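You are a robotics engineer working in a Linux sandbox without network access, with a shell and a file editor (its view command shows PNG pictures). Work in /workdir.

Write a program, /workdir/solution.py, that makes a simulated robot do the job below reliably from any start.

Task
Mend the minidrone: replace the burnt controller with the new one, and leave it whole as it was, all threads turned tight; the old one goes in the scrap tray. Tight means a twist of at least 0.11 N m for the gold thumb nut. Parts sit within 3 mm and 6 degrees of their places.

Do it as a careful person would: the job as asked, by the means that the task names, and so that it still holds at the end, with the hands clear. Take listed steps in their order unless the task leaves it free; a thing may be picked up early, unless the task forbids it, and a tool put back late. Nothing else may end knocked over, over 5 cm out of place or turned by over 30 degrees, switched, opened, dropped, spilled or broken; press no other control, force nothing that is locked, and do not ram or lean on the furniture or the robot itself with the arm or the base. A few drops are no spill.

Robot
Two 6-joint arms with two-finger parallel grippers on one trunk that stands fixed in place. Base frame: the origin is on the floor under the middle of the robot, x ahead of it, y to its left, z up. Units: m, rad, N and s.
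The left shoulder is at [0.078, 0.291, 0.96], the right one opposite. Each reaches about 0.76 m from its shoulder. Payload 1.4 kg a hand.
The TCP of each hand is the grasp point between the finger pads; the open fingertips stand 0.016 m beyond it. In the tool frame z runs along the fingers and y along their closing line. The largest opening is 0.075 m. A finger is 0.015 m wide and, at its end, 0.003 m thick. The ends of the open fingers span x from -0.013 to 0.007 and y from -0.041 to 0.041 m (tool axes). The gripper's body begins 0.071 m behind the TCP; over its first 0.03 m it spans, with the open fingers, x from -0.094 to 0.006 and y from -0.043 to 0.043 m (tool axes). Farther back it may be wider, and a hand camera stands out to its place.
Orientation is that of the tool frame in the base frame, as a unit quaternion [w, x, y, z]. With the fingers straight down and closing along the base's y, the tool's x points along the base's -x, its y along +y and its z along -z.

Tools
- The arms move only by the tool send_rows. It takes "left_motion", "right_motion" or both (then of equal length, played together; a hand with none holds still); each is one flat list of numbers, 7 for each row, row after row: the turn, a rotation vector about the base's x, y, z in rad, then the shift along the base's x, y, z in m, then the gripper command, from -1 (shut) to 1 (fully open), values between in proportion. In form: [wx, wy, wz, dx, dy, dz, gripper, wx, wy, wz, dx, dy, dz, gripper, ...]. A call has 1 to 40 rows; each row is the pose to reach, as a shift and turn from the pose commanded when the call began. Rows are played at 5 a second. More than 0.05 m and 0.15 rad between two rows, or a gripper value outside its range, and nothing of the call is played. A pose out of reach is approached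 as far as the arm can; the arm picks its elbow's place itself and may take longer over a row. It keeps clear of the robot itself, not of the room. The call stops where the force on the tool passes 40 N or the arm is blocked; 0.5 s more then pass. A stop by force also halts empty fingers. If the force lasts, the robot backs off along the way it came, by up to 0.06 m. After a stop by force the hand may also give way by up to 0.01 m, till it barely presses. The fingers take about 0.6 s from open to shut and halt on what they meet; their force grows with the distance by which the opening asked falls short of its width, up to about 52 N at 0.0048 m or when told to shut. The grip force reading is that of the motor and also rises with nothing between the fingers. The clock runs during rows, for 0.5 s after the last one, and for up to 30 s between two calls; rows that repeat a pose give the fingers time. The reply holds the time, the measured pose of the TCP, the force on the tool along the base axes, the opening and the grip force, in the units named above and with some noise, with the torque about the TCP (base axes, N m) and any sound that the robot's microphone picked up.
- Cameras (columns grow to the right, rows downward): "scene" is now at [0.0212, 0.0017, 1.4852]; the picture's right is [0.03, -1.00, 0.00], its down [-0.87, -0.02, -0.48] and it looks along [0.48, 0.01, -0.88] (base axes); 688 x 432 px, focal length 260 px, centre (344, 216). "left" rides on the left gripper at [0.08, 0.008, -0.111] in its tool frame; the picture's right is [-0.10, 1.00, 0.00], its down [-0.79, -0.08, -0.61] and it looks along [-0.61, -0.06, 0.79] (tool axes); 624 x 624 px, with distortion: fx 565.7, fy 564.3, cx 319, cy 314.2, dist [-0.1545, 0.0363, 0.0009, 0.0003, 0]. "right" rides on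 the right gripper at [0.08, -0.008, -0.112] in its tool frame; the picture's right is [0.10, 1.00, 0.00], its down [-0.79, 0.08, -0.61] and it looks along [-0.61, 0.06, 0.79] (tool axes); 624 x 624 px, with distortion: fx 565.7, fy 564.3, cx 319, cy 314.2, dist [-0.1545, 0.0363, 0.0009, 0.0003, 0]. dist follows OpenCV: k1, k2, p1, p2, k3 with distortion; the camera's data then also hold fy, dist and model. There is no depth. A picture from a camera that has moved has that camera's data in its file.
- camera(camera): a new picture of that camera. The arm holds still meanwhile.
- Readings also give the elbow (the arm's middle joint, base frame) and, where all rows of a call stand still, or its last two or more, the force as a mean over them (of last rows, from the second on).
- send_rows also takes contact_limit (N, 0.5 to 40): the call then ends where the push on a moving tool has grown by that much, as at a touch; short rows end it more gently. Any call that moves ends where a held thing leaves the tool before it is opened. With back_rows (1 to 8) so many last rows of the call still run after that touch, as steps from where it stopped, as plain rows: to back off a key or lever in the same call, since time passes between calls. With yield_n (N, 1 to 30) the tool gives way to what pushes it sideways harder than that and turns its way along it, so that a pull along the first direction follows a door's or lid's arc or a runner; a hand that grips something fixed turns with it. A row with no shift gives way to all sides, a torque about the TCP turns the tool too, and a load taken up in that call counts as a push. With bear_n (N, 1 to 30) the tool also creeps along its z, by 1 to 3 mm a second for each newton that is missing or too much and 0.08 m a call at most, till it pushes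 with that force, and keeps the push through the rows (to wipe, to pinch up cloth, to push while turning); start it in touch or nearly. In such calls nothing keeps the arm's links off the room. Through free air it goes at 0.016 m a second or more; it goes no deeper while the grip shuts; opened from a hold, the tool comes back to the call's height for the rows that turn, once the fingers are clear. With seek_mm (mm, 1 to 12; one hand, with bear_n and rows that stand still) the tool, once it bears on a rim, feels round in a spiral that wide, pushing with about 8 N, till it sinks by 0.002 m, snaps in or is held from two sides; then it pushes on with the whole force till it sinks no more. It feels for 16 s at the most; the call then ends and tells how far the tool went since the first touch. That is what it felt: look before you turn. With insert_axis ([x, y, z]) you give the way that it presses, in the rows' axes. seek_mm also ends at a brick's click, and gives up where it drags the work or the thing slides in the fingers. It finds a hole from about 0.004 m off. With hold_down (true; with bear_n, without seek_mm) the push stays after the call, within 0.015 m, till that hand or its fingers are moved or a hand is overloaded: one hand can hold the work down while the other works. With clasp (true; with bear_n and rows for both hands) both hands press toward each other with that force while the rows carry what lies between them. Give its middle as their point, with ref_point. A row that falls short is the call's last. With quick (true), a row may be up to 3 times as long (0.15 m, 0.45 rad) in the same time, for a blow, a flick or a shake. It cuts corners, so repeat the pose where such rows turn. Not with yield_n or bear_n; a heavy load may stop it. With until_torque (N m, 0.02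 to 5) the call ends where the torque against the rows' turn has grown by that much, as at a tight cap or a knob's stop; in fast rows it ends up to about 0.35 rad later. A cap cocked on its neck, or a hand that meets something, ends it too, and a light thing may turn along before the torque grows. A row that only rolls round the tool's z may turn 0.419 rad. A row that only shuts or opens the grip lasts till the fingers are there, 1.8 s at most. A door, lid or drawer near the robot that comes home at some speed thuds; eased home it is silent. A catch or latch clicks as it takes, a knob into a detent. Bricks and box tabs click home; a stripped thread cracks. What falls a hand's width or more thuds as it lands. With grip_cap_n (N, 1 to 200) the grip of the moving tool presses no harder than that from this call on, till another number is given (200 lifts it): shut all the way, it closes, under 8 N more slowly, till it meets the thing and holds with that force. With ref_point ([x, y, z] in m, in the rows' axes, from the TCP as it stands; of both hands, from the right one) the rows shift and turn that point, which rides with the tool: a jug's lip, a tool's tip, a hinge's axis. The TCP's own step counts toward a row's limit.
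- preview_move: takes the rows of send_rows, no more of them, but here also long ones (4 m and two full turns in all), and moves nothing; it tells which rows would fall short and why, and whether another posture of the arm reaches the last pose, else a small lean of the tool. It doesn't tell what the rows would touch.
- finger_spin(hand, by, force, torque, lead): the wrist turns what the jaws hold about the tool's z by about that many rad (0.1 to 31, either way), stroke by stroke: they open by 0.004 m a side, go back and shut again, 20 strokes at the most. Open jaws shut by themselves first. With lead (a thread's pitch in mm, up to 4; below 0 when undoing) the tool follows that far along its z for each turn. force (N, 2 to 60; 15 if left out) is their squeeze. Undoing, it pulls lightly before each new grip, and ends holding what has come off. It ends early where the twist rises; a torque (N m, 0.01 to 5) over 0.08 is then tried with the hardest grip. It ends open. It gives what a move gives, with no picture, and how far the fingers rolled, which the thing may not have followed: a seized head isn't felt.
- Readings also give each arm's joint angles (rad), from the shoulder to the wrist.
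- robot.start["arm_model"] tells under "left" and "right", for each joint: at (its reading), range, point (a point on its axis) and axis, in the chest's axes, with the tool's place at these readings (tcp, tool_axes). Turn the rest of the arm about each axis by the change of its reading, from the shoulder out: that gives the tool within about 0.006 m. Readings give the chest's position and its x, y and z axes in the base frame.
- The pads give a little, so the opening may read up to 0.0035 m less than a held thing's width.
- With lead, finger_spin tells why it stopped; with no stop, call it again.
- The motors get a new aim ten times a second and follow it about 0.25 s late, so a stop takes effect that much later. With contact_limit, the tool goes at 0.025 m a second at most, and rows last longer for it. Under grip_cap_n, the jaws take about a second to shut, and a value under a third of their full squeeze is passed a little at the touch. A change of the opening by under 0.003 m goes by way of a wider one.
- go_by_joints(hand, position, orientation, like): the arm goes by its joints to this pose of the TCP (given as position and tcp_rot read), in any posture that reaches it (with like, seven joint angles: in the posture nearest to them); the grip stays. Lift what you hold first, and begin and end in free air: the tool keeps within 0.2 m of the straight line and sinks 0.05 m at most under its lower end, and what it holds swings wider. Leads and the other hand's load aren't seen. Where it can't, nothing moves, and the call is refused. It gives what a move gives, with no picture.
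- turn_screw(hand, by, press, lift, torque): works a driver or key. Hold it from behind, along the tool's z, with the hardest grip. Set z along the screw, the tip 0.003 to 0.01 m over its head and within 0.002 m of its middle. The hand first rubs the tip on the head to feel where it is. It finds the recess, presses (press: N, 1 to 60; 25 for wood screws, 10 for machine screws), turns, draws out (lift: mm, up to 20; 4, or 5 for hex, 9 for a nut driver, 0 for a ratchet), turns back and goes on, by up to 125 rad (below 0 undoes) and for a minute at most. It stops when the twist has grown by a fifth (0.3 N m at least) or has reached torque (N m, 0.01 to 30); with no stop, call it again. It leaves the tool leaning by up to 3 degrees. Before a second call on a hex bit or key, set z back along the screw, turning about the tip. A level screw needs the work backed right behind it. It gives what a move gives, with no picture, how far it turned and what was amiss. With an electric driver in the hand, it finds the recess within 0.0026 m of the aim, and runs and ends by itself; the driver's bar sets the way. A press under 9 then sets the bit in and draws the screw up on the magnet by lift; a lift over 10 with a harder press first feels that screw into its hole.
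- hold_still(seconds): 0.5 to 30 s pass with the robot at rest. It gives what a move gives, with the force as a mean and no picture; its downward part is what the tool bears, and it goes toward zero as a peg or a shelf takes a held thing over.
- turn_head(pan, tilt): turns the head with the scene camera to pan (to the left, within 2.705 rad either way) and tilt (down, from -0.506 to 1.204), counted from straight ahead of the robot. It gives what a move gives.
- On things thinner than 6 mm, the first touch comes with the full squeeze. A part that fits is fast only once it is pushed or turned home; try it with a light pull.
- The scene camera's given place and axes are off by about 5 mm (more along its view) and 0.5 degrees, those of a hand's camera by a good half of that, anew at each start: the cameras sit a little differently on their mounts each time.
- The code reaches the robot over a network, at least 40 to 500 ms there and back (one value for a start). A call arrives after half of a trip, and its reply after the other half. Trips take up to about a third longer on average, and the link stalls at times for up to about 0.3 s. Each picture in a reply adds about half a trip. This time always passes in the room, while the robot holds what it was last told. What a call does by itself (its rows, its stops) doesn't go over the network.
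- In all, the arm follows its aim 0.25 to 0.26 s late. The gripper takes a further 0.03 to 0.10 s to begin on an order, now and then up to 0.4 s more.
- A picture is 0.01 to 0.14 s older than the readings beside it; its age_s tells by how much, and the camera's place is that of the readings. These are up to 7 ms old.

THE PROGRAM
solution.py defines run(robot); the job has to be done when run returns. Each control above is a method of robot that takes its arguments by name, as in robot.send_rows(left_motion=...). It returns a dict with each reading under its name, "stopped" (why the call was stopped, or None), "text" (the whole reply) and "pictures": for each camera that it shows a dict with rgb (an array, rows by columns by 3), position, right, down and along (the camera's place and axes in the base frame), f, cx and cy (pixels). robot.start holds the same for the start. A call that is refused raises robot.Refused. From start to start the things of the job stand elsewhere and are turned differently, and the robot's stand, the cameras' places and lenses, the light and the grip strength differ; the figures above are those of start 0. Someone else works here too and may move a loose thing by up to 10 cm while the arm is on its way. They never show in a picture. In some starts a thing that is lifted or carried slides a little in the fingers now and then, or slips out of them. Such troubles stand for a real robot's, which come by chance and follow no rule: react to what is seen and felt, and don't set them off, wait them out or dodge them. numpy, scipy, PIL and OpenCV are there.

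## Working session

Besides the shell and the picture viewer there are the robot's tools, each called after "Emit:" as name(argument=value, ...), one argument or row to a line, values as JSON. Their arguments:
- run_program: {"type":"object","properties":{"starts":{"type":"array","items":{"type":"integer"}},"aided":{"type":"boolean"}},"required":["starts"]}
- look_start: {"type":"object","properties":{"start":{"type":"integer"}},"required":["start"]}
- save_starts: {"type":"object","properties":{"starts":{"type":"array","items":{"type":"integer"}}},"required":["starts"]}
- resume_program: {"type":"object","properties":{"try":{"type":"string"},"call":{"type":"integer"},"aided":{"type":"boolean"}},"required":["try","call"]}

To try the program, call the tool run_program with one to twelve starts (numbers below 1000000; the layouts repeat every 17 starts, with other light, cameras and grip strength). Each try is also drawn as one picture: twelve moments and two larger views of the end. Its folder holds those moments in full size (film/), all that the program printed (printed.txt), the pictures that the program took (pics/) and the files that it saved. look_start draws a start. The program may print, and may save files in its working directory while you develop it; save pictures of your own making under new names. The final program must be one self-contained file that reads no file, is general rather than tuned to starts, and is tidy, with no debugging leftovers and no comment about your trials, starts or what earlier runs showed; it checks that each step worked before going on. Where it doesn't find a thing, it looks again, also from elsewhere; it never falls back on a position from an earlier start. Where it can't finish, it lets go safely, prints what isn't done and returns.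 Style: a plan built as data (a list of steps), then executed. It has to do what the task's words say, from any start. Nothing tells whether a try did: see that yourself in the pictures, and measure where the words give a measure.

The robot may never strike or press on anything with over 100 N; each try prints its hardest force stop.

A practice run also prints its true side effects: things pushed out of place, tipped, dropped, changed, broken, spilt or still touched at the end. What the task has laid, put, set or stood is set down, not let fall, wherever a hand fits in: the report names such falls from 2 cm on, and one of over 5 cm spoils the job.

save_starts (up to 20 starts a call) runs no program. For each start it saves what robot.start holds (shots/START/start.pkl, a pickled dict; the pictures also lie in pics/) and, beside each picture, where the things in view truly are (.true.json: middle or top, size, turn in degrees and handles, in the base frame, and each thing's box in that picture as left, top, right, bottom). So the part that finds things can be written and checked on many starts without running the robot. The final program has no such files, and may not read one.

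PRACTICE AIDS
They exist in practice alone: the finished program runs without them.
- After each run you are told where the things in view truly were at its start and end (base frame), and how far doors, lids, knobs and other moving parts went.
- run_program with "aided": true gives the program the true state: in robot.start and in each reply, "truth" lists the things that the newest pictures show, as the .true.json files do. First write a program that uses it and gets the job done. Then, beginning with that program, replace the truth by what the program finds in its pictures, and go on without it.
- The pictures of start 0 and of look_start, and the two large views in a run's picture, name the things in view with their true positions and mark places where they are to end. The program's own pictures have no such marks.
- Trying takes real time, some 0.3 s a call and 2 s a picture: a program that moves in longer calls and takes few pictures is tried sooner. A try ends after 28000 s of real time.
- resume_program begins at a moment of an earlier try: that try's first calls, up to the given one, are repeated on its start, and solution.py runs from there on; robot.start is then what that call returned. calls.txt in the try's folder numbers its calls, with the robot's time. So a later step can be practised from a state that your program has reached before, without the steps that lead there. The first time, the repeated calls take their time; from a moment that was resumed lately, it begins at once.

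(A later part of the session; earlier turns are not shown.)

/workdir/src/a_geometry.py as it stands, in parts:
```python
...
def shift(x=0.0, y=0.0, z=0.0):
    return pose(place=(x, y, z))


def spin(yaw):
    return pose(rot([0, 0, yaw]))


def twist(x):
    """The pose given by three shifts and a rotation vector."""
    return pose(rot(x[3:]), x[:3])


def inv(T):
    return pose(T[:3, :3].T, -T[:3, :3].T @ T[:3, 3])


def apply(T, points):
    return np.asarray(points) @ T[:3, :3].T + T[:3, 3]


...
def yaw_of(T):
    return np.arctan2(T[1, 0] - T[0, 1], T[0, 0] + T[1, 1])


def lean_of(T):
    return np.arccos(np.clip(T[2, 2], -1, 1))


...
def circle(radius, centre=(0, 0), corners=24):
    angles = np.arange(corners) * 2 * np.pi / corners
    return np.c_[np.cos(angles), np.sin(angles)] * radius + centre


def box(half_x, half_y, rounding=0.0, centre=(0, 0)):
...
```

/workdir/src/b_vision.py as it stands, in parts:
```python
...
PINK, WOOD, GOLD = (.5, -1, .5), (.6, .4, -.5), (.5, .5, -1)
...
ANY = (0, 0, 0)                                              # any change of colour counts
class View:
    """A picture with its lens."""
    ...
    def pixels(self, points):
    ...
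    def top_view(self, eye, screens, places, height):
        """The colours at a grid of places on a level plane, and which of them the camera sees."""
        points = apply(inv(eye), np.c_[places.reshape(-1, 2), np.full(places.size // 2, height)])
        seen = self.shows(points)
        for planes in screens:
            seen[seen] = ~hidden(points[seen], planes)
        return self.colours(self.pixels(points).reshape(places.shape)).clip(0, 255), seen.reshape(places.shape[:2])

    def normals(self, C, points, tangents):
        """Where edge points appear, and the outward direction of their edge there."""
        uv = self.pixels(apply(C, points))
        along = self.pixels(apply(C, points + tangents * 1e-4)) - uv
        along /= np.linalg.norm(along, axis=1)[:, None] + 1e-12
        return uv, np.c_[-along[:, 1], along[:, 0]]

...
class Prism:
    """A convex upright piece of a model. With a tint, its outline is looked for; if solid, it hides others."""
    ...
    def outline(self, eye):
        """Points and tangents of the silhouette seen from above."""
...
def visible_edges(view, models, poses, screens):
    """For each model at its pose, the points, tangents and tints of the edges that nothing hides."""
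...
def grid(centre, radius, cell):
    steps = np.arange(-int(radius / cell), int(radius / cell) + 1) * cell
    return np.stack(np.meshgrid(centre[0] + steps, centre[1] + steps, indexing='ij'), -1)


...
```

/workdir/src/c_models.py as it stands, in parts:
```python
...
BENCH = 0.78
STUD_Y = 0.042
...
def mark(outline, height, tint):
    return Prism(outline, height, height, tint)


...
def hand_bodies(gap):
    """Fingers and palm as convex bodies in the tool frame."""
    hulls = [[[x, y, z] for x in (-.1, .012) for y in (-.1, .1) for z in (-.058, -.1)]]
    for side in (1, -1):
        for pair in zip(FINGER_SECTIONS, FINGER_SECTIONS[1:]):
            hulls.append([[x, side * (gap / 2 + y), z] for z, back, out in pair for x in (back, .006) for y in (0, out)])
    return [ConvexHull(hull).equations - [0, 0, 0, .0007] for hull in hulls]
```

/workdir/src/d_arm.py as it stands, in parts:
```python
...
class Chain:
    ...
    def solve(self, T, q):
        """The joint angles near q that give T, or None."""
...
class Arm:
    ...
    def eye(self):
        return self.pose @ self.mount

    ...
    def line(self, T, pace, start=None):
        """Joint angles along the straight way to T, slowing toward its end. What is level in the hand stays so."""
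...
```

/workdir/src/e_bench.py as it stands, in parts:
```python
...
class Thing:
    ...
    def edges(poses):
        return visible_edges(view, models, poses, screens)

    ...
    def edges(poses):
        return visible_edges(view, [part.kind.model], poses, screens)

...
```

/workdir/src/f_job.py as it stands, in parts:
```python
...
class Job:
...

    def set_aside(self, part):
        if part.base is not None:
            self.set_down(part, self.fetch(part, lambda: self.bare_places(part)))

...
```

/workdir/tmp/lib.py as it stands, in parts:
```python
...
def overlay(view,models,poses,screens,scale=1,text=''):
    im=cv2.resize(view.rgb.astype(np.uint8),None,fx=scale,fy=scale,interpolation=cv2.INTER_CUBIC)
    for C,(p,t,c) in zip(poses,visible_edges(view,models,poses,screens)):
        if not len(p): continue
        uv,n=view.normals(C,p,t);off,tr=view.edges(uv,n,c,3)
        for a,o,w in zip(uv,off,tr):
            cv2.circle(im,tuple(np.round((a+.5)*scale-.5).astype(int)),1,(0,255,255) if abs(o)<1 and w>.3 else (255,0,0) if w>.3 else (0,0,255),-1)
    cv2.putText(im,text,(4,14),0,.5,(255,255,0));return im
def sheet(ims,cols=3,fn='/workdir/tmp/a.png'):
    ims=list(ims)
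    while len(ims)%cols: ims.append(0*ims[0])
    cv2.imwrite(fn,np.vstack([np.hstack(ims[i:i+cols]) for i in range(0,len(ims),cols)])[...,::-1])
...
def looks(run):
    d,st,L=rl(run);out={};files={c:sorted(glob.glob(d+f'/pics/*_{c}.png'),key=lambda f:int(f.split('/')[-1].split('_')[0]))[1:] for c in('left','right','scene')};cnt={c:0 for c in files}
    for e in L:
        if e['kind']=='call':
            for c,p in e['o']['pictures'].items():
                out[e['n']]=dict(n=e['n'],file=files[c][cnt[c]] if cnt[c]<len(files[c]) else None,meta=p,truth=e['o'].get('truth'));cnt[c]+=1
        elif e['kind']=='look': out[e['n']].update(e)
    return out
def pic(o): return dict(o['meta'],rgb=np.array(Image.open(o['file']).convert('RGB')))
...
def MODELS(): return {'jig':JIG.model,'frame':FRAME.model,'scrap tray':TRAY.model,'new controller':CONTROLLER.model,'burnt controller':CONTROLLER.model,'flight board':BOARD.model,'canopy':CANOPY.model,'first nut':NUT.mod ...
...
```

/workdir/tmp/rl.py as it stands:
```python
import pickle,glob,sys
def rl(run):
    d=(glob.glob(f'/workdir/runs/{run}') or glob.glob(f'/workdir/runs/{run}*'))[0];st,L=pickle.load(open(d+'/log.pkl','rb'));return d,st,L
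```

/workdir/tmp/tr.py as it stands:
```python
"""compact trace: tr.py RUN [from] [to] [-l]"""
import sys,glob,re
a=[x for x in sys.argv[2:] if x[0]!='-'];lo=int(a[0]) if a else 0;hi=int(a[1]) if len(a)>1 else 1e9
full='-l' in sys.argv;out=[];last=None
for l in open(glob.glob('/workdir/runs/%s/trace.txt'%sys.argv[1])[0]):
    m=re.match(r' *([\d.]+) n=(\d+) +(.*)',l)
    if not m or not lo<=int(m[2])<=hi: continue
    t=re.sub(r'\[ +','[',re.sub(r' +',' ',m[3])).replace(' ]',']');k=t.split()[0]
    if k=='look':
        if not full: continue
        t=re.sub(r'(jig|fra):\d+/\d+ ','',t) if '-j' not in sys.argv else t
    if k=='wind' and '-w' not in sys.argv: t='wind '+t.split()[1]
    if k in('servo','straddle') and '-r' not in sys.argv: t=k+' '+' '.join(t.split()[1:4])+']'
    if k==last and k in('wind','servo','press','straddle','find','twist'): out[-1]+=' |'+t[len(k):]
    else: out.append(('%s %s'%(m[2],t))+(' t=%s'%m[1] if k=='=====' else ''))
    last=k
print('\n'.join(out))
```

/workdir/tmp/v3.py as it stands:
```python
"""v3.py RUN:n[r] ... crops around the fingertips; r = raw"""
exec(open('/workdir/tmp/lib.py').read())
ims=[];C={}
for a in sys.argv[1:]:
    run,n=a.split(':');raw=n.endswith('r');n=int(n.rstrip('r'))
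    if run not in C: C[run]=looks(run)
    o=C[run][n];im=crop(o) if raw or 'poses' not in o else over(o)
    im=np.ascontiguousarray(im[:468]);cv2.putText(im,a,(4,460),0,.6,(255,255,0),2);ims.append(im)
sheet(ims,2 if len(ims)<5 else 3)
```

```bash
cd /workdir; python3 tmp/v3.py 028_start5:329 028_start5:341 028_start5:345 028_start7:291 028_start7:295 028_start7:350; python3 tmp/tr.py 028_start7 275 360 -l -r| cut -c1-200; cat > tmp/tt.py <<'E'
"""believed vs true centre per look: tt.py RUN lo hi name truthname"""
exec(open('/workdir/tmp/lib.py').read())
O=looks(sys.argv[1]);lo,hi=map(int,sys.argv[2:4]);name=sys.argv[4];tn=sys.argv[5]
H={'canopy':.010,'flight board':.0045,'new controller':.0045,'burnt controller':.0045,'first nut':.0095,'second nut':.0095,'scrap tray':.014}
for n,o in sorted(O.items()):
    if lo<=n<=hi and 'poses' in o and name in o['poses'] and o['truth']:
        fr=[t for t in o['truth'] if t['name']=='minidrone frame'];T=[t for t in o['truth'] if tn in t['name']]
        if not fr or not T or 'frame' not in o['poses']: continue
        b=apply(o['poses'][name],[0,0,H[name]])-o['poses']['frame'][:3,3];t=min(T,key=lambda t:np.linalg.norm((np.array(t['centre'])-np.r_[fr[0]['centre'][:2],BENCH])-b))
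        th=[x for x in o['state']['things'] if x['name']==name][0]
        print(n,'believed',np.round(b*1e3,1),'lean',round(np.degrees(lean_of(o['poses'][name])),1),'true',np.round((np.array(t['centre'])-np.r_[fr[0]['centre'][:2],BENCH])*1e3,1),t['yaw'],t['tilt'],'frame z',fr[0]['centre'][2],'local',np.round(th['local'][:3,3]*1e3,1),'%d/%d'%o['counts'][name])
E
python3 tmp/tt.py 028_start7 275 360 canopy canopy; python3 tmp/tt.py 028_start5 325 400 canopy canopy
```

```text
275 look canopy can:79/133 jump [0.1 -0.1 0.7]
275 servo [0.5 -1.1 2.3 1.4 2.4 -0.3]
279 look canopy can:67/115 jump [0.2 -0. 0.2]
279 straddle [0.2 -0.6 -0.1 -0.1 4. -0.8]
280 gap 0.015
283 look jig new:0/0 fli:0/0 can:70/105 jump [0.2 -0.5 0.8]
285 look jig new:14/17 fli:0/0 can:63/105 jump [0.4 0.5 -0.1]
285 servo [0.2 -0.3 -1.3 -1.8 1.4 1.1]
287 look jig new:16/18 fli:19/21 can:67/105 jump [-0.2 -0.3 0.1]
287 servo [-1.6 0.6 -1. 4.1 0.6 -2.2]
289 look jig new:0/0 fli:0/0 can:60/105 jump [0.1 0.1 -0.1]
289 servo [1.2 0.5 -1.1 -1.9 0.9 -2.2]
291 look jig new:13/16 fli:0/0 can:62/105 jump [-0.1 0. -0.1]
291 servo [0.3 -0.5 0.1 -1.9 0.5 -0.5]
292 press 6.1 8.8 | 1.1 7.9
295 look jig new:15/17 fli:11/11 can:66/104 jump [-0.1 -0. 0.4]
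295 offered [0. -0.4 9.1]
298 look jig new:0/0 fli:0/0 can:62/104 jump [0.2 -0.1 -0.4]
300 look jig new:15/17 fli:10/11 can:62/104 jump [0.2 0.2 0.]
300 servo [-0.3 0.2 0.5 4.1 -1.1 0.2]
301 press 6.5 9.4 | 1.5 8.6
304 look jig new:0/0 fli:0/0 can:61/104 jump [-0.5 -0.4 0.1]
304 offered [1. -1.1 9.6]
307 look jig new:0/0 fli:0/0 can:65/104 jump [-0.1 -0.1 -1.2]
309 look jig new:0/0 fli:0/0 can:64/104 jump [0.5 0.3 1.2]
309 servo [1.1 0.5 1.5 -2.7 -1.1 0.5]
311 look jig new:16/17 fli:14/14 can:56/104 jump [-0.1 -0.3 0.1]
311 servo [-0.4 -0.5 0.1 -0. 1.4 -2.2]
312 press 6.1 9.0 | 1.1 8.3
315 look jig new:15/16 fli:10/11 can:56/104 jump [-0.7 -0.5 -0.]
315 offered [0.1 -0.4 8.8]
318 look jig new:0/0 fli:0/0 can:60/104 jump [-0.5 -0.7 -0.2]
320 look jig new:15/17 fli:1/1 can:59/104 jump [0.9 1.3 0.2]
320 servo [0.3 1.6 -1.6 -0.4 3.6 4.1]
322 look jig new:0/0 fli:0/0 can:56/104 jump [0.2 0. 0.1]
322 servo [0.5 0.4 1.7 -1. -3.7 -2.]
324 look jig new:16/18 fli:16/16 can:61/104 jump [0. 0.2 -0.1]
324 servo [-0.8 -0.3 -2.3 4.8 3.8 7.5]
326 look jig new:14/16 fli:0/0 can:58/104 jump [-0.1 -0.2 0.2]
326 servo [0.2 -0.7 -0.6 -0.7 2. 0.2]
328 look jig new:15/16 fli:0/0 can:58/104 jump [0.2 0. -0.2]
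328 servo [0.3 0.1 0.4 -1. 4.8 -0.9]
329 press 6.4 8.3 | 1.4 7.2 | -3.6 7.1
333 look jig new:15/16 fli:11/12 can:58/104 jump [-0.1 0.2 0.3]
333 offered [-0.2 -0.3 8.6]
334 TROUBLE the canopy does not go home fit:1421
334 truth [('canopy', [0.0, -3.0, 73.0], -90.0, 0)]
338 look jig new:0/0 fli:0/0 can:56/104 jump [-1. -1.4 -0.4]
340 look jig new:0/0 fli:0/0 can:59/104 jump [0.9 1.3 0.3]
340 servo [1. 1.6 -0. -6.5 1.7 6.5]
342 look jig new:0/0 fli:0/0 can:59/104 jump [0. -0.2 0.1]
342 servo [0.7 -0. 0.3 -4.8 -4. -1.2]
344 look jig new:14/15 fli:0/0 can:51/104 jump [0.1 0.3 -0.2]
344 refit canopy 0.493 0.61 [-0.5 -0. -0.1 -1.2 -38.3 -3.2]
344 servo [0.1 1.1 -0.5 3.9 -1.7 -2.4]
346 look jig new:11/13 fli:0/0 can:50/104 jump [0.1 0. 0.2]
346 refit canopy 0.487 0.599 [1.9 0.1 -0.2 -3.4 129.4 0.5]
346 servo [0.2 -0.8 1. -1.1 2.2 -0.9]
348 look jig new:16/18 fli:18/20 can:63/105 jump [-0.3 -0.3 0.1]
348 servo [-1.6 0.6 -2.1 4.5 -1.5 10.6]
350 look jig new:0/0 fli:0/0 can:65/103 jump [0.2 0. -0.2]
350 servo [1.3 -2.4 1.8 12.8 -4.2 -4.5]
351 press 7.8 8.8 | 2.8 2.5 | -2.2 0.0 | -7.2 -0.2
356 look jig new:16/18 fli:16/17 can:70/92 jump [-0.3 -0.3 0.2]
356 offered [-0.3 -0.2 1.1]
359 look jig new:17/19 fli:21/21 can:101/129 jump [0.3 0.8 -0.8]
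359 seated [-0.3 -0.3 0.1 -1.1 4.6 -0.4] 0.784
359 ===== screw_on first nut t=751.9
283 believed [-0.  -1.3 92.6] lean 0.0 true [ 0. -4. 92.] -90.0 1 frame z 0.815 local [ 2.2  0.2 25.7] 70/105
285 believed [ 0.2 -0.4 71.7] lean 0.1 true [ 0. -3. 71.] -90.0 1 frame z 0.815 local [ 2.1  0.2 25.9] 63/105
287 believed [-1.6  0.7 72. ] lean 0.2 true [-2. -2. 72.] -90.0 2 frame z 0.815 local [ 2.1  0.2 25.9] 67/105
289 believed [ 1.2  0.4 71.9] lean 0.1 true [ 1. -2. 71.] -90.0 1 frame z 0.815 local [ 2.2  0.2 25.7] 60/105
291 believed [ 0.3 -0.6 73.1] lean 0.1 true [ 0. -3. 73.] -90.0 1 frame z 0.815 local [ 2.1  0.2 25.9] 62/105
295 believed [ 0.  -0.2 71.1] lean 1.2 true [ 0. -3. 70.] -90.0 0 frame z 0.815 local [ 1.9  0.2 25.6] 66/104
298 believed [ 0.1 -0.3 93.2] lean 0.1 true [ 0. -3. 93.] -90.0 1 frame z 0.815 local [ 1.8  0.2 25.8] 62/104
300 believed [-0.3  0.2 73.5] lean 0.2 true [-1. -2. 73.] -90.0 1 frame z 0.815 local [ 1.9  0.2 25.6] 62/104
304 believed [ 0.9 -1.  71.6] lean 0.7 true [ 1. -4. 71.] -90.0 1 frame z 0.815 local [ 1.8  0.2 25.5] 61/104
307 believed [ 0.6  0.2 91.9] lean 0.1 true [ 0. -2. 91.] -90.0 1 frame z 0.815 local [ 1.6  0.2 25.8] 65/104
309 believed [ 1.1  0.5 74.5] lean 0.2 true [ 1. -2. 74.] -90.0 1 frame z 0.815 local [ 1.6  0.2 25.9] 64/104
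311 believed [-0.4 -0.5 73.1] lean 0.1 true [-1. -3. 73.] -90.0 1 frame z 0.815 local [ 1.5  0.2 25.9] 56/104
315 believed [ 0.  -0.5 70.8] lean 0.8 true [ 0. -3. 70.] -90.0 0 frame z 0.815 local [ 1.6  0.2 26. ] 56/104
318 believed [-0.3  2.2 89.3] lean 1.0 true [-1.  0. 89.] -90.0 0 frame z 0.815 local [ 1.5  0.2 26.2] 60/104
320 believed [ 0.3  1.5 71.4] lean 0.2 true [ 0. -1. 72.] -90.0 1 frame z 0.815 local [ 1.3  0.2 26.5] 59/104
322 believed [ 0.6  0.4 74.8] lean 0.2 true [ 0. -2. 75.] -90.0 1 frame z 0.815 local [ 1.5  0.2 26.2] 56/104
324 believed [-0.8 -0.2 70.7] lean 0.4 true [-1. -2. 71.] -90.0 0 frame z 0.815 local [ 1.3  0.1 26.6] 61/104
326 believed [ 0.2 -0.8 72.4] lean 0.1 true [ 0. -3. 73.] -90.0 1 frame z 0.815 local [ 1.2  0.1 26.7] 58/104
328 believed [ 0.2  0.1 73.4] lean 0.3 true [ 0. -2. 74.] -90.0 1 frame z 0.815 local [ 1.3  0.1 26.6] 58/104
333 believed [-0.2 -0.5 70.6] lean 0.8 true [-1. -3. 70.] -90.0 0 frame z 0.815 local [ 1.8  0.1 26.1] 58/104
338 believed [-0.9  1.2 89.1] lean 1.1 true [-1. -1. 89.] -90.0 0 frame z 0.815 local [ 2.   0.1 25.9] 56/104
340 believed [ 1.   1.5 73. ] lean 0.4 true [ 1. -1. 73.] -89.0 1 frame z 0.815 local [ 1.8  0.1 26.1] 59/104
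342 believed [ 0.8 -0.1 73.4] lean 0.4 true [ 0. -2. 73.] -90.0 1 frame z 0.815 local [ 1.8  0.1 26.2] 59/104
344 believed [ 0.1  1.1 72.4] lean 0.2 true [ 0. -1. 72.] -90.0 1 frame z 0.815 local [ 1.8  0.1 26. ] 51/104
346 believed [ 0.2 -0.8 74. ] lean 0.1 true [ 0. -3. 74.] -90.0 1 frame z 0.815 local [ 1.9  0.1 26. ] 50/104
348 believed [-1.5  0.7 70.9] lean 0.3 true [-2. -1. 71.] -89.0 1 frame z 0.815 local [ 1.6  0.1 26.5] 63/105
350 believed [ 1.3 -2.1 74.7] lean 0.8 true [ 1. -3. 75.] -90.0 1 frame z 0.815 local [ 0.4  0.1 26.6] 65/103
356 believed [-0.3 -0.  63.1] lean 1.2 true [ 0.  0. 63.] -90.0 1 frame z 0.815 local [-0.2  0.1 26.4] 70/92
359 believed [-0.3 -0.3 62.1] lean 0.3 true [ 0. -1. 62.] -90.0 0 frame z 0.815 local [-0.3 -0.3 52.1] 101/129
333 believed [-1.9  2.  92.1] lean 2.1 true [-2. -1. 92.] -90.0 2 frame z 0.815 local [ 7.7  0.1 26.6] 74/106
335 believed [ 0.7  1.6 71.1] lean 0.2 true [ 0. -2. 71.] -90.0 0 frame z 0.815 local [ 7.7  0.1 26.5] 61/106
337 believed [-0.8 -0.9 71.3] lean 0.8 true [-1. -4. 71.] -90.0 1 frame z 0.815 local [ 7.5  0.1 26.5] 64/107
339 believed [ 0.2  0.6 73.4] lean 0.5 true [ 0. -4. 73.] -90.0 1 frame z 0.815 local [ 8.   0.1 26.2] 60/107
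341 believed [ 0.  -0.2 73.6] lean 0.5 true [ 0. -4. 73.] -90.0 2 frame z 0.815 local [ 7.7  0.1 26.1] 60/107
345 believed [ 2.6 -5.  71. ] lean 1.5 true [ 2. -9. 71.] -90.0 1 frame z 0.815 local [ 7.3  0.1 26.5] 67/109
348 believed [-1.4  1.  93.6] lean 0.9 true [-2. -3. 92.] -90.0 1 frame z 0.815 local [ 7.6 -0.  25.6] 67/110
350 believed [-0.1  0.8 73.2] lean 0.8 true [ 0. -4. 72.] -90.0 2 frame z 0.815 local [ 7.9  0.  25.5] 55/109
354 believed [ 2.4 -3.7 71.6] lean 1.1 true [ 2. -8. 71.] -90.0 1 frame z 0.815 local [ 7.4  0.2 26.2] 62/109
357 believed [-2.4 -0.  94.2] lean 0.4 true [-3. -4. 94.] -90.0 2 frame z 0.815 local [ 7.4  0.1 26.4] 71/109
359 believed [ 0.9  2.5 71.9] lean 0.2 true [ 1. -1. 71.] -90.0 2 frame z 0.815 local [ 7.2  0.2 26.6] 61/108
361 believed [-0.6 -0.8 73.5] lean 0.3 true [-1. -4. 73.] -90.0 1 frame z 0.815 local [ 7.2  0.1 26.7] 66/109
363 believed [ 0.9  0.5 72.4] lean 0.2 true [ 1. -3. 72.] -90.0 2 frame z 0.815 local [ 7.2  0.1 26.6] 66/108
365 believed [ 0.9  0.2 71.9] lean 0.2 true [ 0. -3. 72.] -90.0 1 frame z 0.815 local [ 7.1  0.1 26.8] 68/108
367 believed [ 0.6  1.3 73.9] lean 0.2 true [ 0. -3. 73.] -90.0 1 frame z 0.815 local [ 7.7  0.1 26.3] 60/109
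369 believed [ 0.1 -1.7 74.3] lean 0.4 true [ 0. -5. 74.] -90.0 2 frame z 0.815 local [ 7.3  0.1 26.4] 65/109
373 believed [ 1.5 -4.9 70.9] lean 1.4 true [ 1. -8. 70.] -90.0 0 frame z 0.815 local [ 7.1  0.1 26.8] 66/109
376 believed [-0.1  0.2 93.1] lean 0.9 true [ 0. -4. 92.] -90.0 2 frame z 0.815 local [ 7.5  0.  25.9] 61/110
378 believed [-1.8 -1.  72.9] lean 1.0 true [-2. -5. 72.] -90.0 2 frame z 0.815 local [ 7.4  0.1 26.2] 63/109
380 believed [ 1.2  0.4 72. ] lean 0.1 true [ 1. -3. 71.] -90.0 1 frame z 0.815 local [ 6.9  0.1 26.7] 64/106
382 believed [-1.4  0.5 72.8] lean 0.2 true [-2. -3. 72.] -90.0 1 frame z 0.815 local [ 7.5  0.1 26.2] 68/109
384 believed [ 0.2 -2.5 74. ] lean 0.2 true [ 0. -6. 73.] -90.0 1 frame z 0.815 local [ 7.2  0.1 26.6] 69/109
386 believed [ 1.4  0.6 72.6] lean 0.1 true [ 1. -3. 72.] -90.0 1 frame z 0.815 local [ 7.3  0.1 26.5] 69/109
388 believed [ 0.1  1.4 71.8] lean 0.4 true [ 0. -2. 71.] -90.0 1 frame z 0.815 local [ 7.3  0.1 26.5] 58/108
392 believed [ 1.9 -3.2 71.1] lean 1.4 true [ 2. -7. 71.] -89.0 1 frame z 0.815 local [ 7.1  0.1 26.5] 66/110
397 believed [-1.  -0.3 96.1] lean 0.1 true [-1. -4. 96.] -90.0 1 frame z 0.815 local [ 7.   0.1 26.7] 69/110
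399 believed [ 0.2 -0.3 73.8] lean 0.3 true [ 0. -4. 73.] -90.0 2 frame z 0.815 local [ 7.   0.1 26.6] 66/111
```

View /workdir/tmp/a.png

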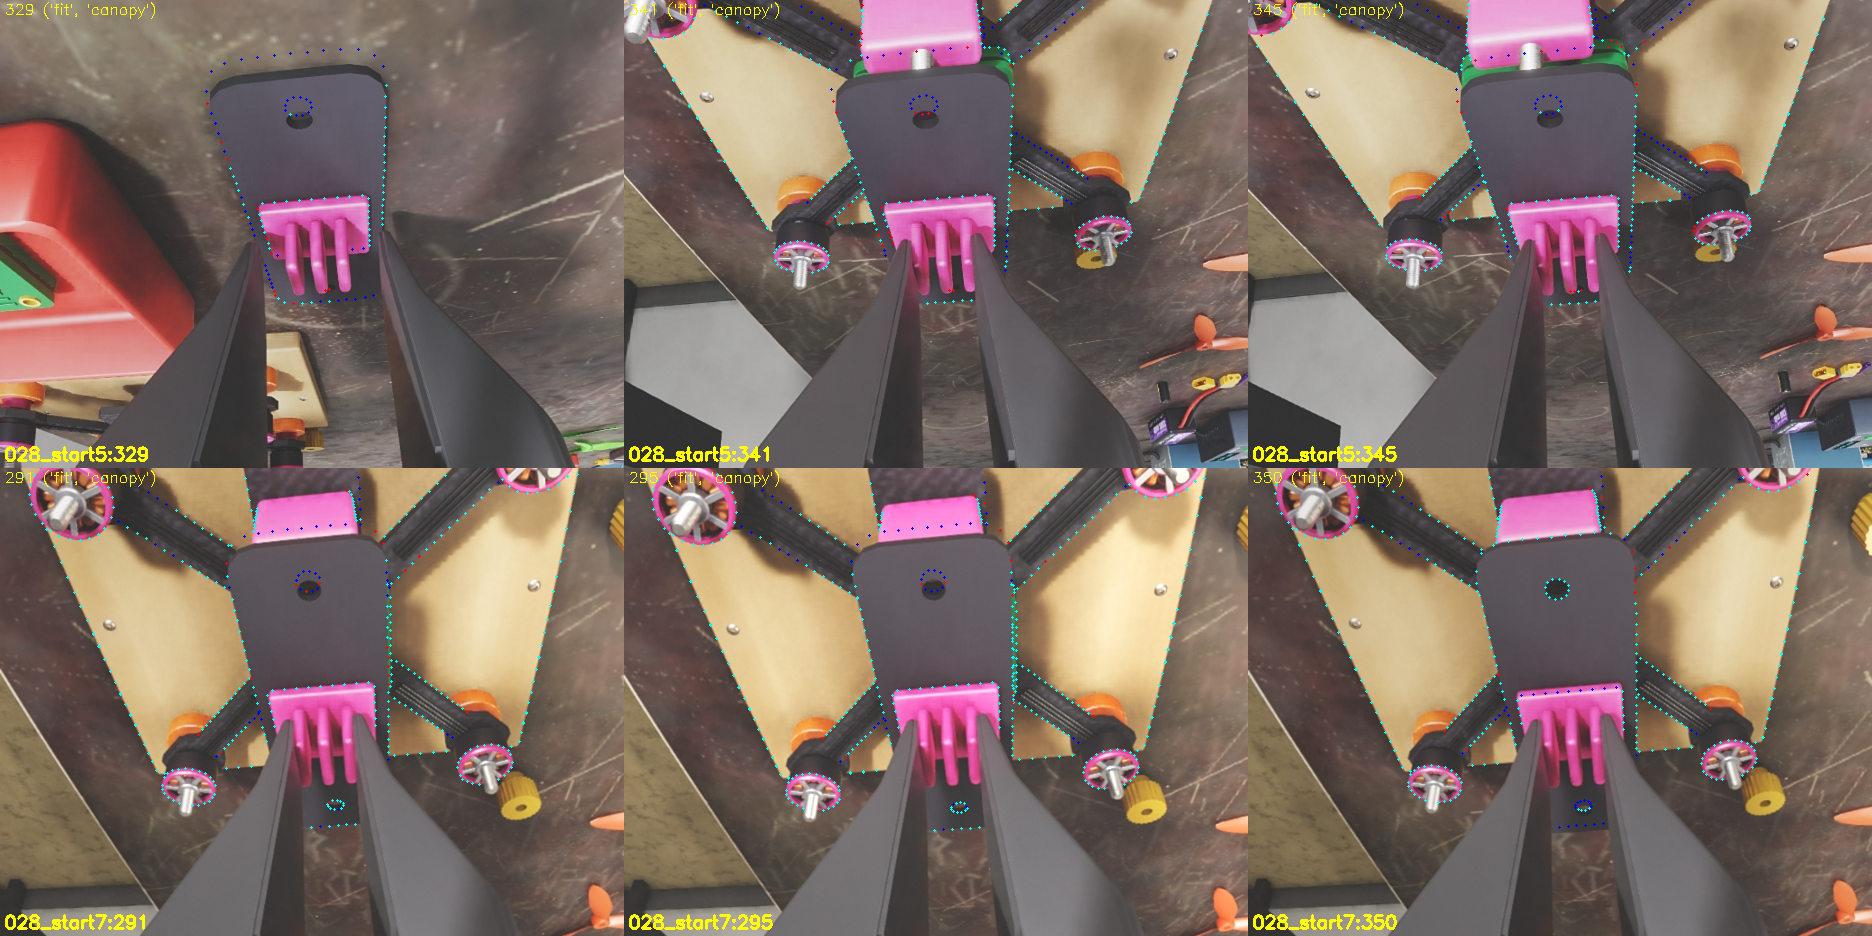

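```bash
cd /workdir; cat > tmp/cn.py <<'E'
exec(open('/workdir/tmp/lib.py').read())
ims=[]
for run in '028_start0 028_start2 028_start5 028_start6 028_start7 028_start12 028_start4 028_start8'.split():
    O=looks(run);c=[o for n,o in sorted(O.items()) if o.get('tag')==('set_aside','canopy') and 'jig' in o.get('poses',{})]
    f=[o for n,o in sorted(O.items()) if 'jig' in o.get('poses',{})][0]
    for o in (f,c[0]):
        v=View(pic(o));F=o['poses']['frame'];F=F@spin(np.pi*np.round(yaw_of(F)/np.pi))
        g=grid((0,0),.06,.0002)[200:400];col=[]
        for h in (.0572,):
            im,_=v.top_view(inv(F)@o['eye'],[],g,h);im=np.clip(im*1.2,0,255).astype(np.uint8).copy()
            for y in (-13,0,13): cv2.line(im,(300+5*y,0),(300+5*y,199),(0,255,255),1)
            for x in (-14,14): cv2.line(im,(0,100+5*x),(600,100+5*x),(0,255,255),1)
            e=(inv(F)@o['eye'])[:3,3]*1e3
            cv2.putText(im,'%s %d eye %d %d'%(run[4:],o['n'],e[0],e[1]),(4,14),0,.5,(255,255,0));ims.append(im)
sheet(ims,2)
E
python3 tmp/cn.py
```

```text
(no output)
```

View /workdir/tmp/a.png

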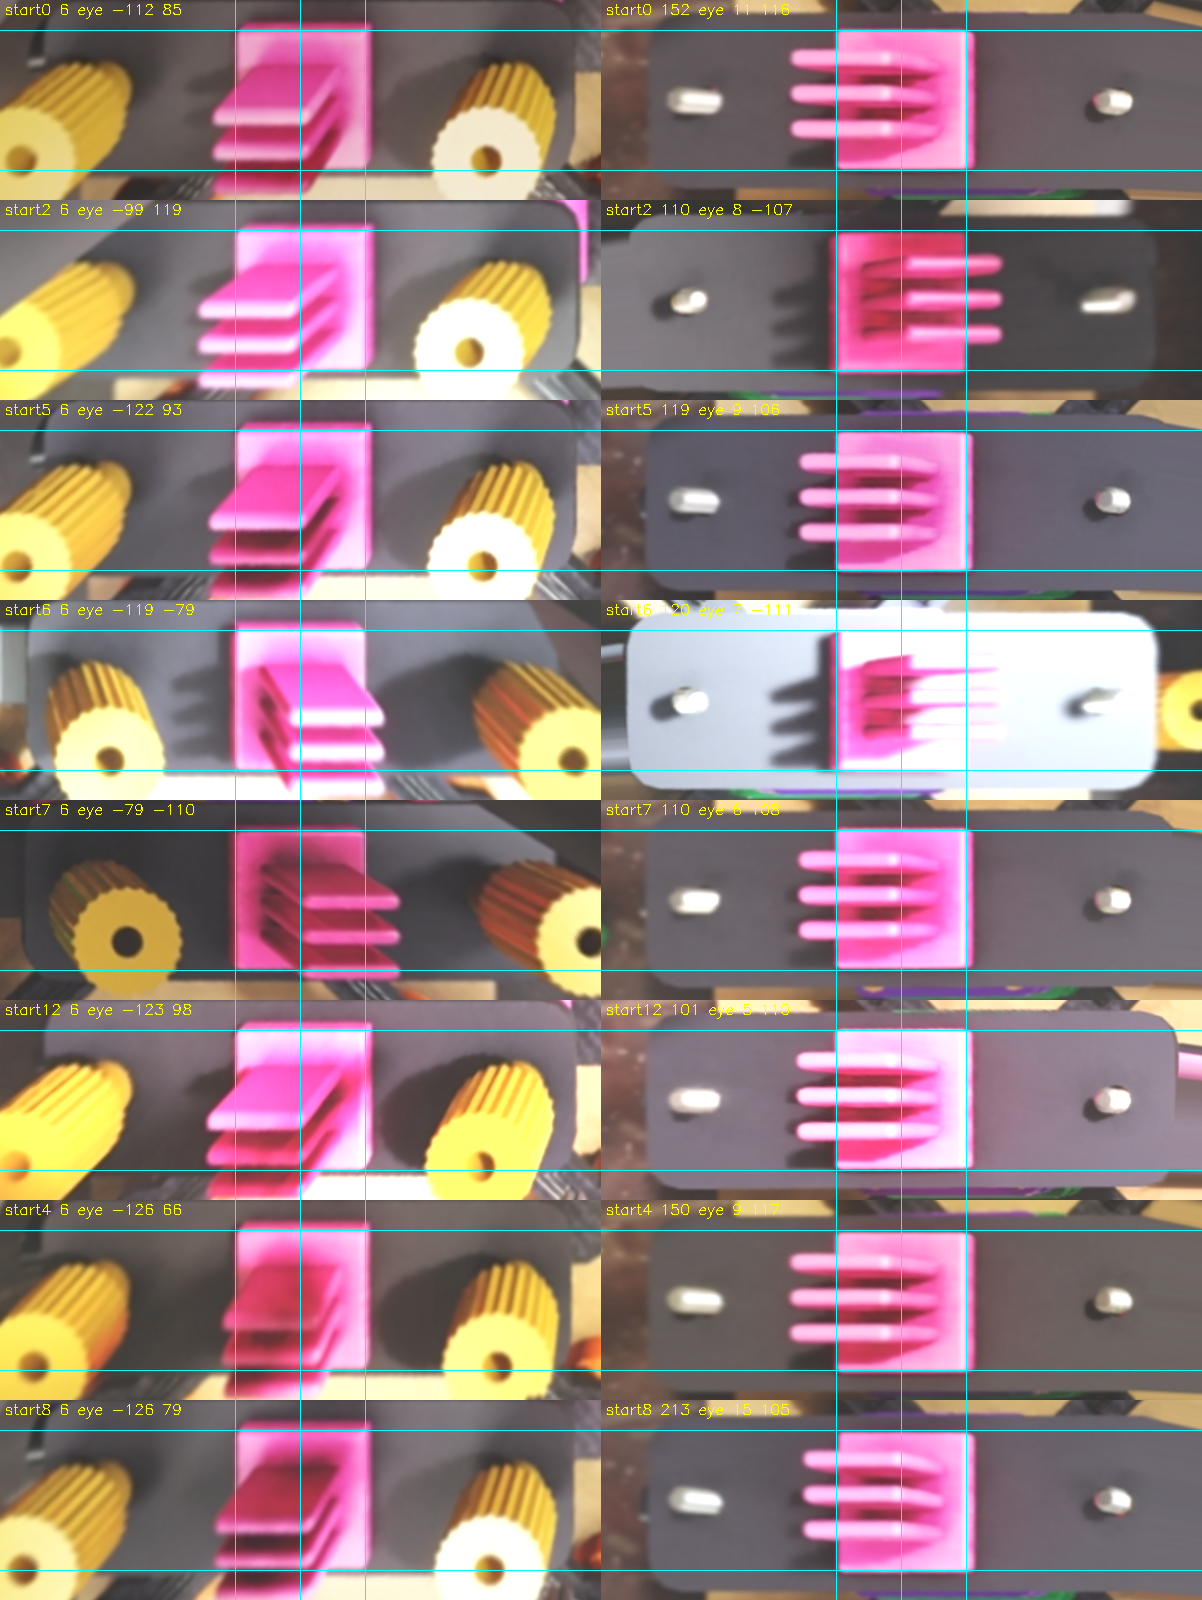

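```bash
cd /workdir; cat > tmp/cf.py <<'E'
exec(open('/workdir/tmp/lib.py').read())
D=[]
for run in '028_start0 028_start2 028_start5 028_start6 028_start7 028_start12 028_start4'.split():
    O=looks(run);c=[o for n,o in sorted(O.items()) if o.get('tag')==('set_aside','canopy') and 'jig' in o.get('poses',{}) and [t for t in o['state']['things'] if t['name']=='canopy'][0]['base']=='frame']
    c=c[:3]+[o for n,o in sorted(O.items()) if o.get('tag',(0,))[0]=='unscrew' and 'jig' in o.get('poses',{})][0:60:12]
    for o in c:
        v=View(pic(o));C=inv(o['eye']);M=MODELS();oth=[n for n in o['poses'] if 'nut' in n]
        D.append((v,C@o['poses']['frame']@shift(z=.052),[p@o['mount'] for p in hand_bodies(o['gap'])],[M[n] for n in oth],[C@o['poses'][n] for n in oth]))
def model(p):
    hx,hy,r,t,bx,by,b0,b1,hole,fy,fz,fx=p
    return [Prism(box(hx,hy,r),0,t,ANY,spacing=.00301),Prism(box(bx,by),b0,b1,PINK,spacing=.00301),Prism(box(.008,.008),.004,.020),
            *(mark(circle(hole,(0,y),12),t+.0001,ANY) for y in(-STUD_Y,STUD_Y))]
p=np.array([.018,.054,.007,.002,.014,.013,.003,.0052,.0028,.008,.02,.008])
free=[0,1,2,3,4,5,6,7]
def pts(p,C): 
    L=[m.outline(inv(C)[:3,3]) for m in model(p) if m.tint];return np.concatenate([l[0] for l in L]),np.concatenate([l[1] for l in L]),np.concatenate([np.tile(m.tint,(len(l[0]),1)) for m,l in zip([m for m in model(p) if m.tint],L)]).astype(float)
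for reach in (5,4,3,2,2):
    H=np.zeros((len(p),)*2);g=np.zeros(len(p));met=tot=0
    for v,C,scr,om,op in D:
        P,T,tint=pts(p,C);V=visible_edges(v,[model(p)]+om,[C]+op,scr)[0][0]
        keep=np.array([(np.abs(V-q).sum(1)<1e-9).any() for q in P]) if len(V) else np.zeros(len(P),bool)
        if keep.sum()<5: continue
        uv,n=v.normals(C,P[keep],T[keep]);off,tr=v.edges(uv,n,tint[keep],reach);J=np.zeros((keep.sum(),len(p)))
        for i in free:
            q=p.copy();q[i]+=1e-6;P2=pts(q,C)[0]
            if len(P2)==len(P): J[:,i]=((v.pixels(apply(C,P2[keep]))-uv)*n).sum(1)/1e-6
        w=tr/(1+(3*off/reach)**2)**2
        Jp=np.array([((v.pixels(apply(C@twist(1e-6*np.eye(6)[k]),P[keep]))-uv)*n).sum(1)/1e-6 for k in(0,1,5)]).T
        A=np.linalg.inv((Jp.T*w)@Jp+np.diag(np.array([.0003,.0003,.004])**-2.));K=(J.T*w)@Jp
        H+=(J.T*w)@J-K@A@K.T;g+=(J.T*w)@off-K@A@(Jp.T*w)@off;met+=tr[np.abs(off)<1].sum();tot+=len(off)
    p[free]+=np.linalg.solve(H[np.ix_(free,free)]+np.eye(len(free))*1e6,g[free]);print(reach,np.round(p*1e3,2),round(met/tot,3))
E
python3 tmp/cf.py
```

```text
5 [18.04 54.    6.97  2.03 14.08 13.06  2.98  5.1   2.8   8.   20.    8.  ] 0.516
4 [18.04 53.99  6.96  2.05 14.11 13.1   3.01  5.07  2.8   8.   20.    8.  ] 0.528
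3 [18.04 53.99  6.95  2.07 14.11 13.13  3.05  5.05  2.8   8.   20.    8.  ] 0.548
2 [18.04 53.98  6.94  2.09 14.11 13.15  3.08  5.05  2.8   8.   20.    8.  ] 0.568
2 [18.04 53.98  6.93  2.1  14.11 13.16  3.1   5.04  2.8   8.   20.    8.  ] 0.568
```

```bash
cd /workdir; cat >> tmp/cf.py <<'E'
ims=[]
for v,C,scr,om,op in D[1::7][:9]:
    m=model(p)+[mark(box(.0014,.008,centre=(x,0)),.0201,ANY) for x in(-.0065,0,.0065)]
    im=overlay(v,[m]+om,[C]+op,scr,1.5);c=(v.pixels(apply(C,[[0,0,.004]]))[0]*1.5).astype(int);im=np.pad(im,((400,400),(400,400),(0,0)))
    ims.append(im[c[1]+400-330:c[1]+400+170,c[0]+400-250:c[0]+400+250])
sheet(ims,3)
E
python3 tmp/cf.py
```

```text
5 [18.04 54.    6.97  2.03 14.08 13.06  2.98  5.1   2.8   8.   20.    8.  ] 0.516
4 [18.04 53.99  6.96  2.05 14.11 13.1   3.01  5.07  2.8   8.   20.    8.  ] 0.528
3 [18.04 53.99  6.95  2.07 14.11 13.13  3.05  5.05  2.8   8.   20.    8.  ] 0.548
2 [18.04 53.98  6.94  2.09 14.11 13.15  3.08  5.05  2.8   8.   20.    8.  ] 0.568
2 [18.04 53.98  6.93  2.1  14.11 13.16  3.1   5.04  2.8   8.   20.    8.  ] 0.568
```

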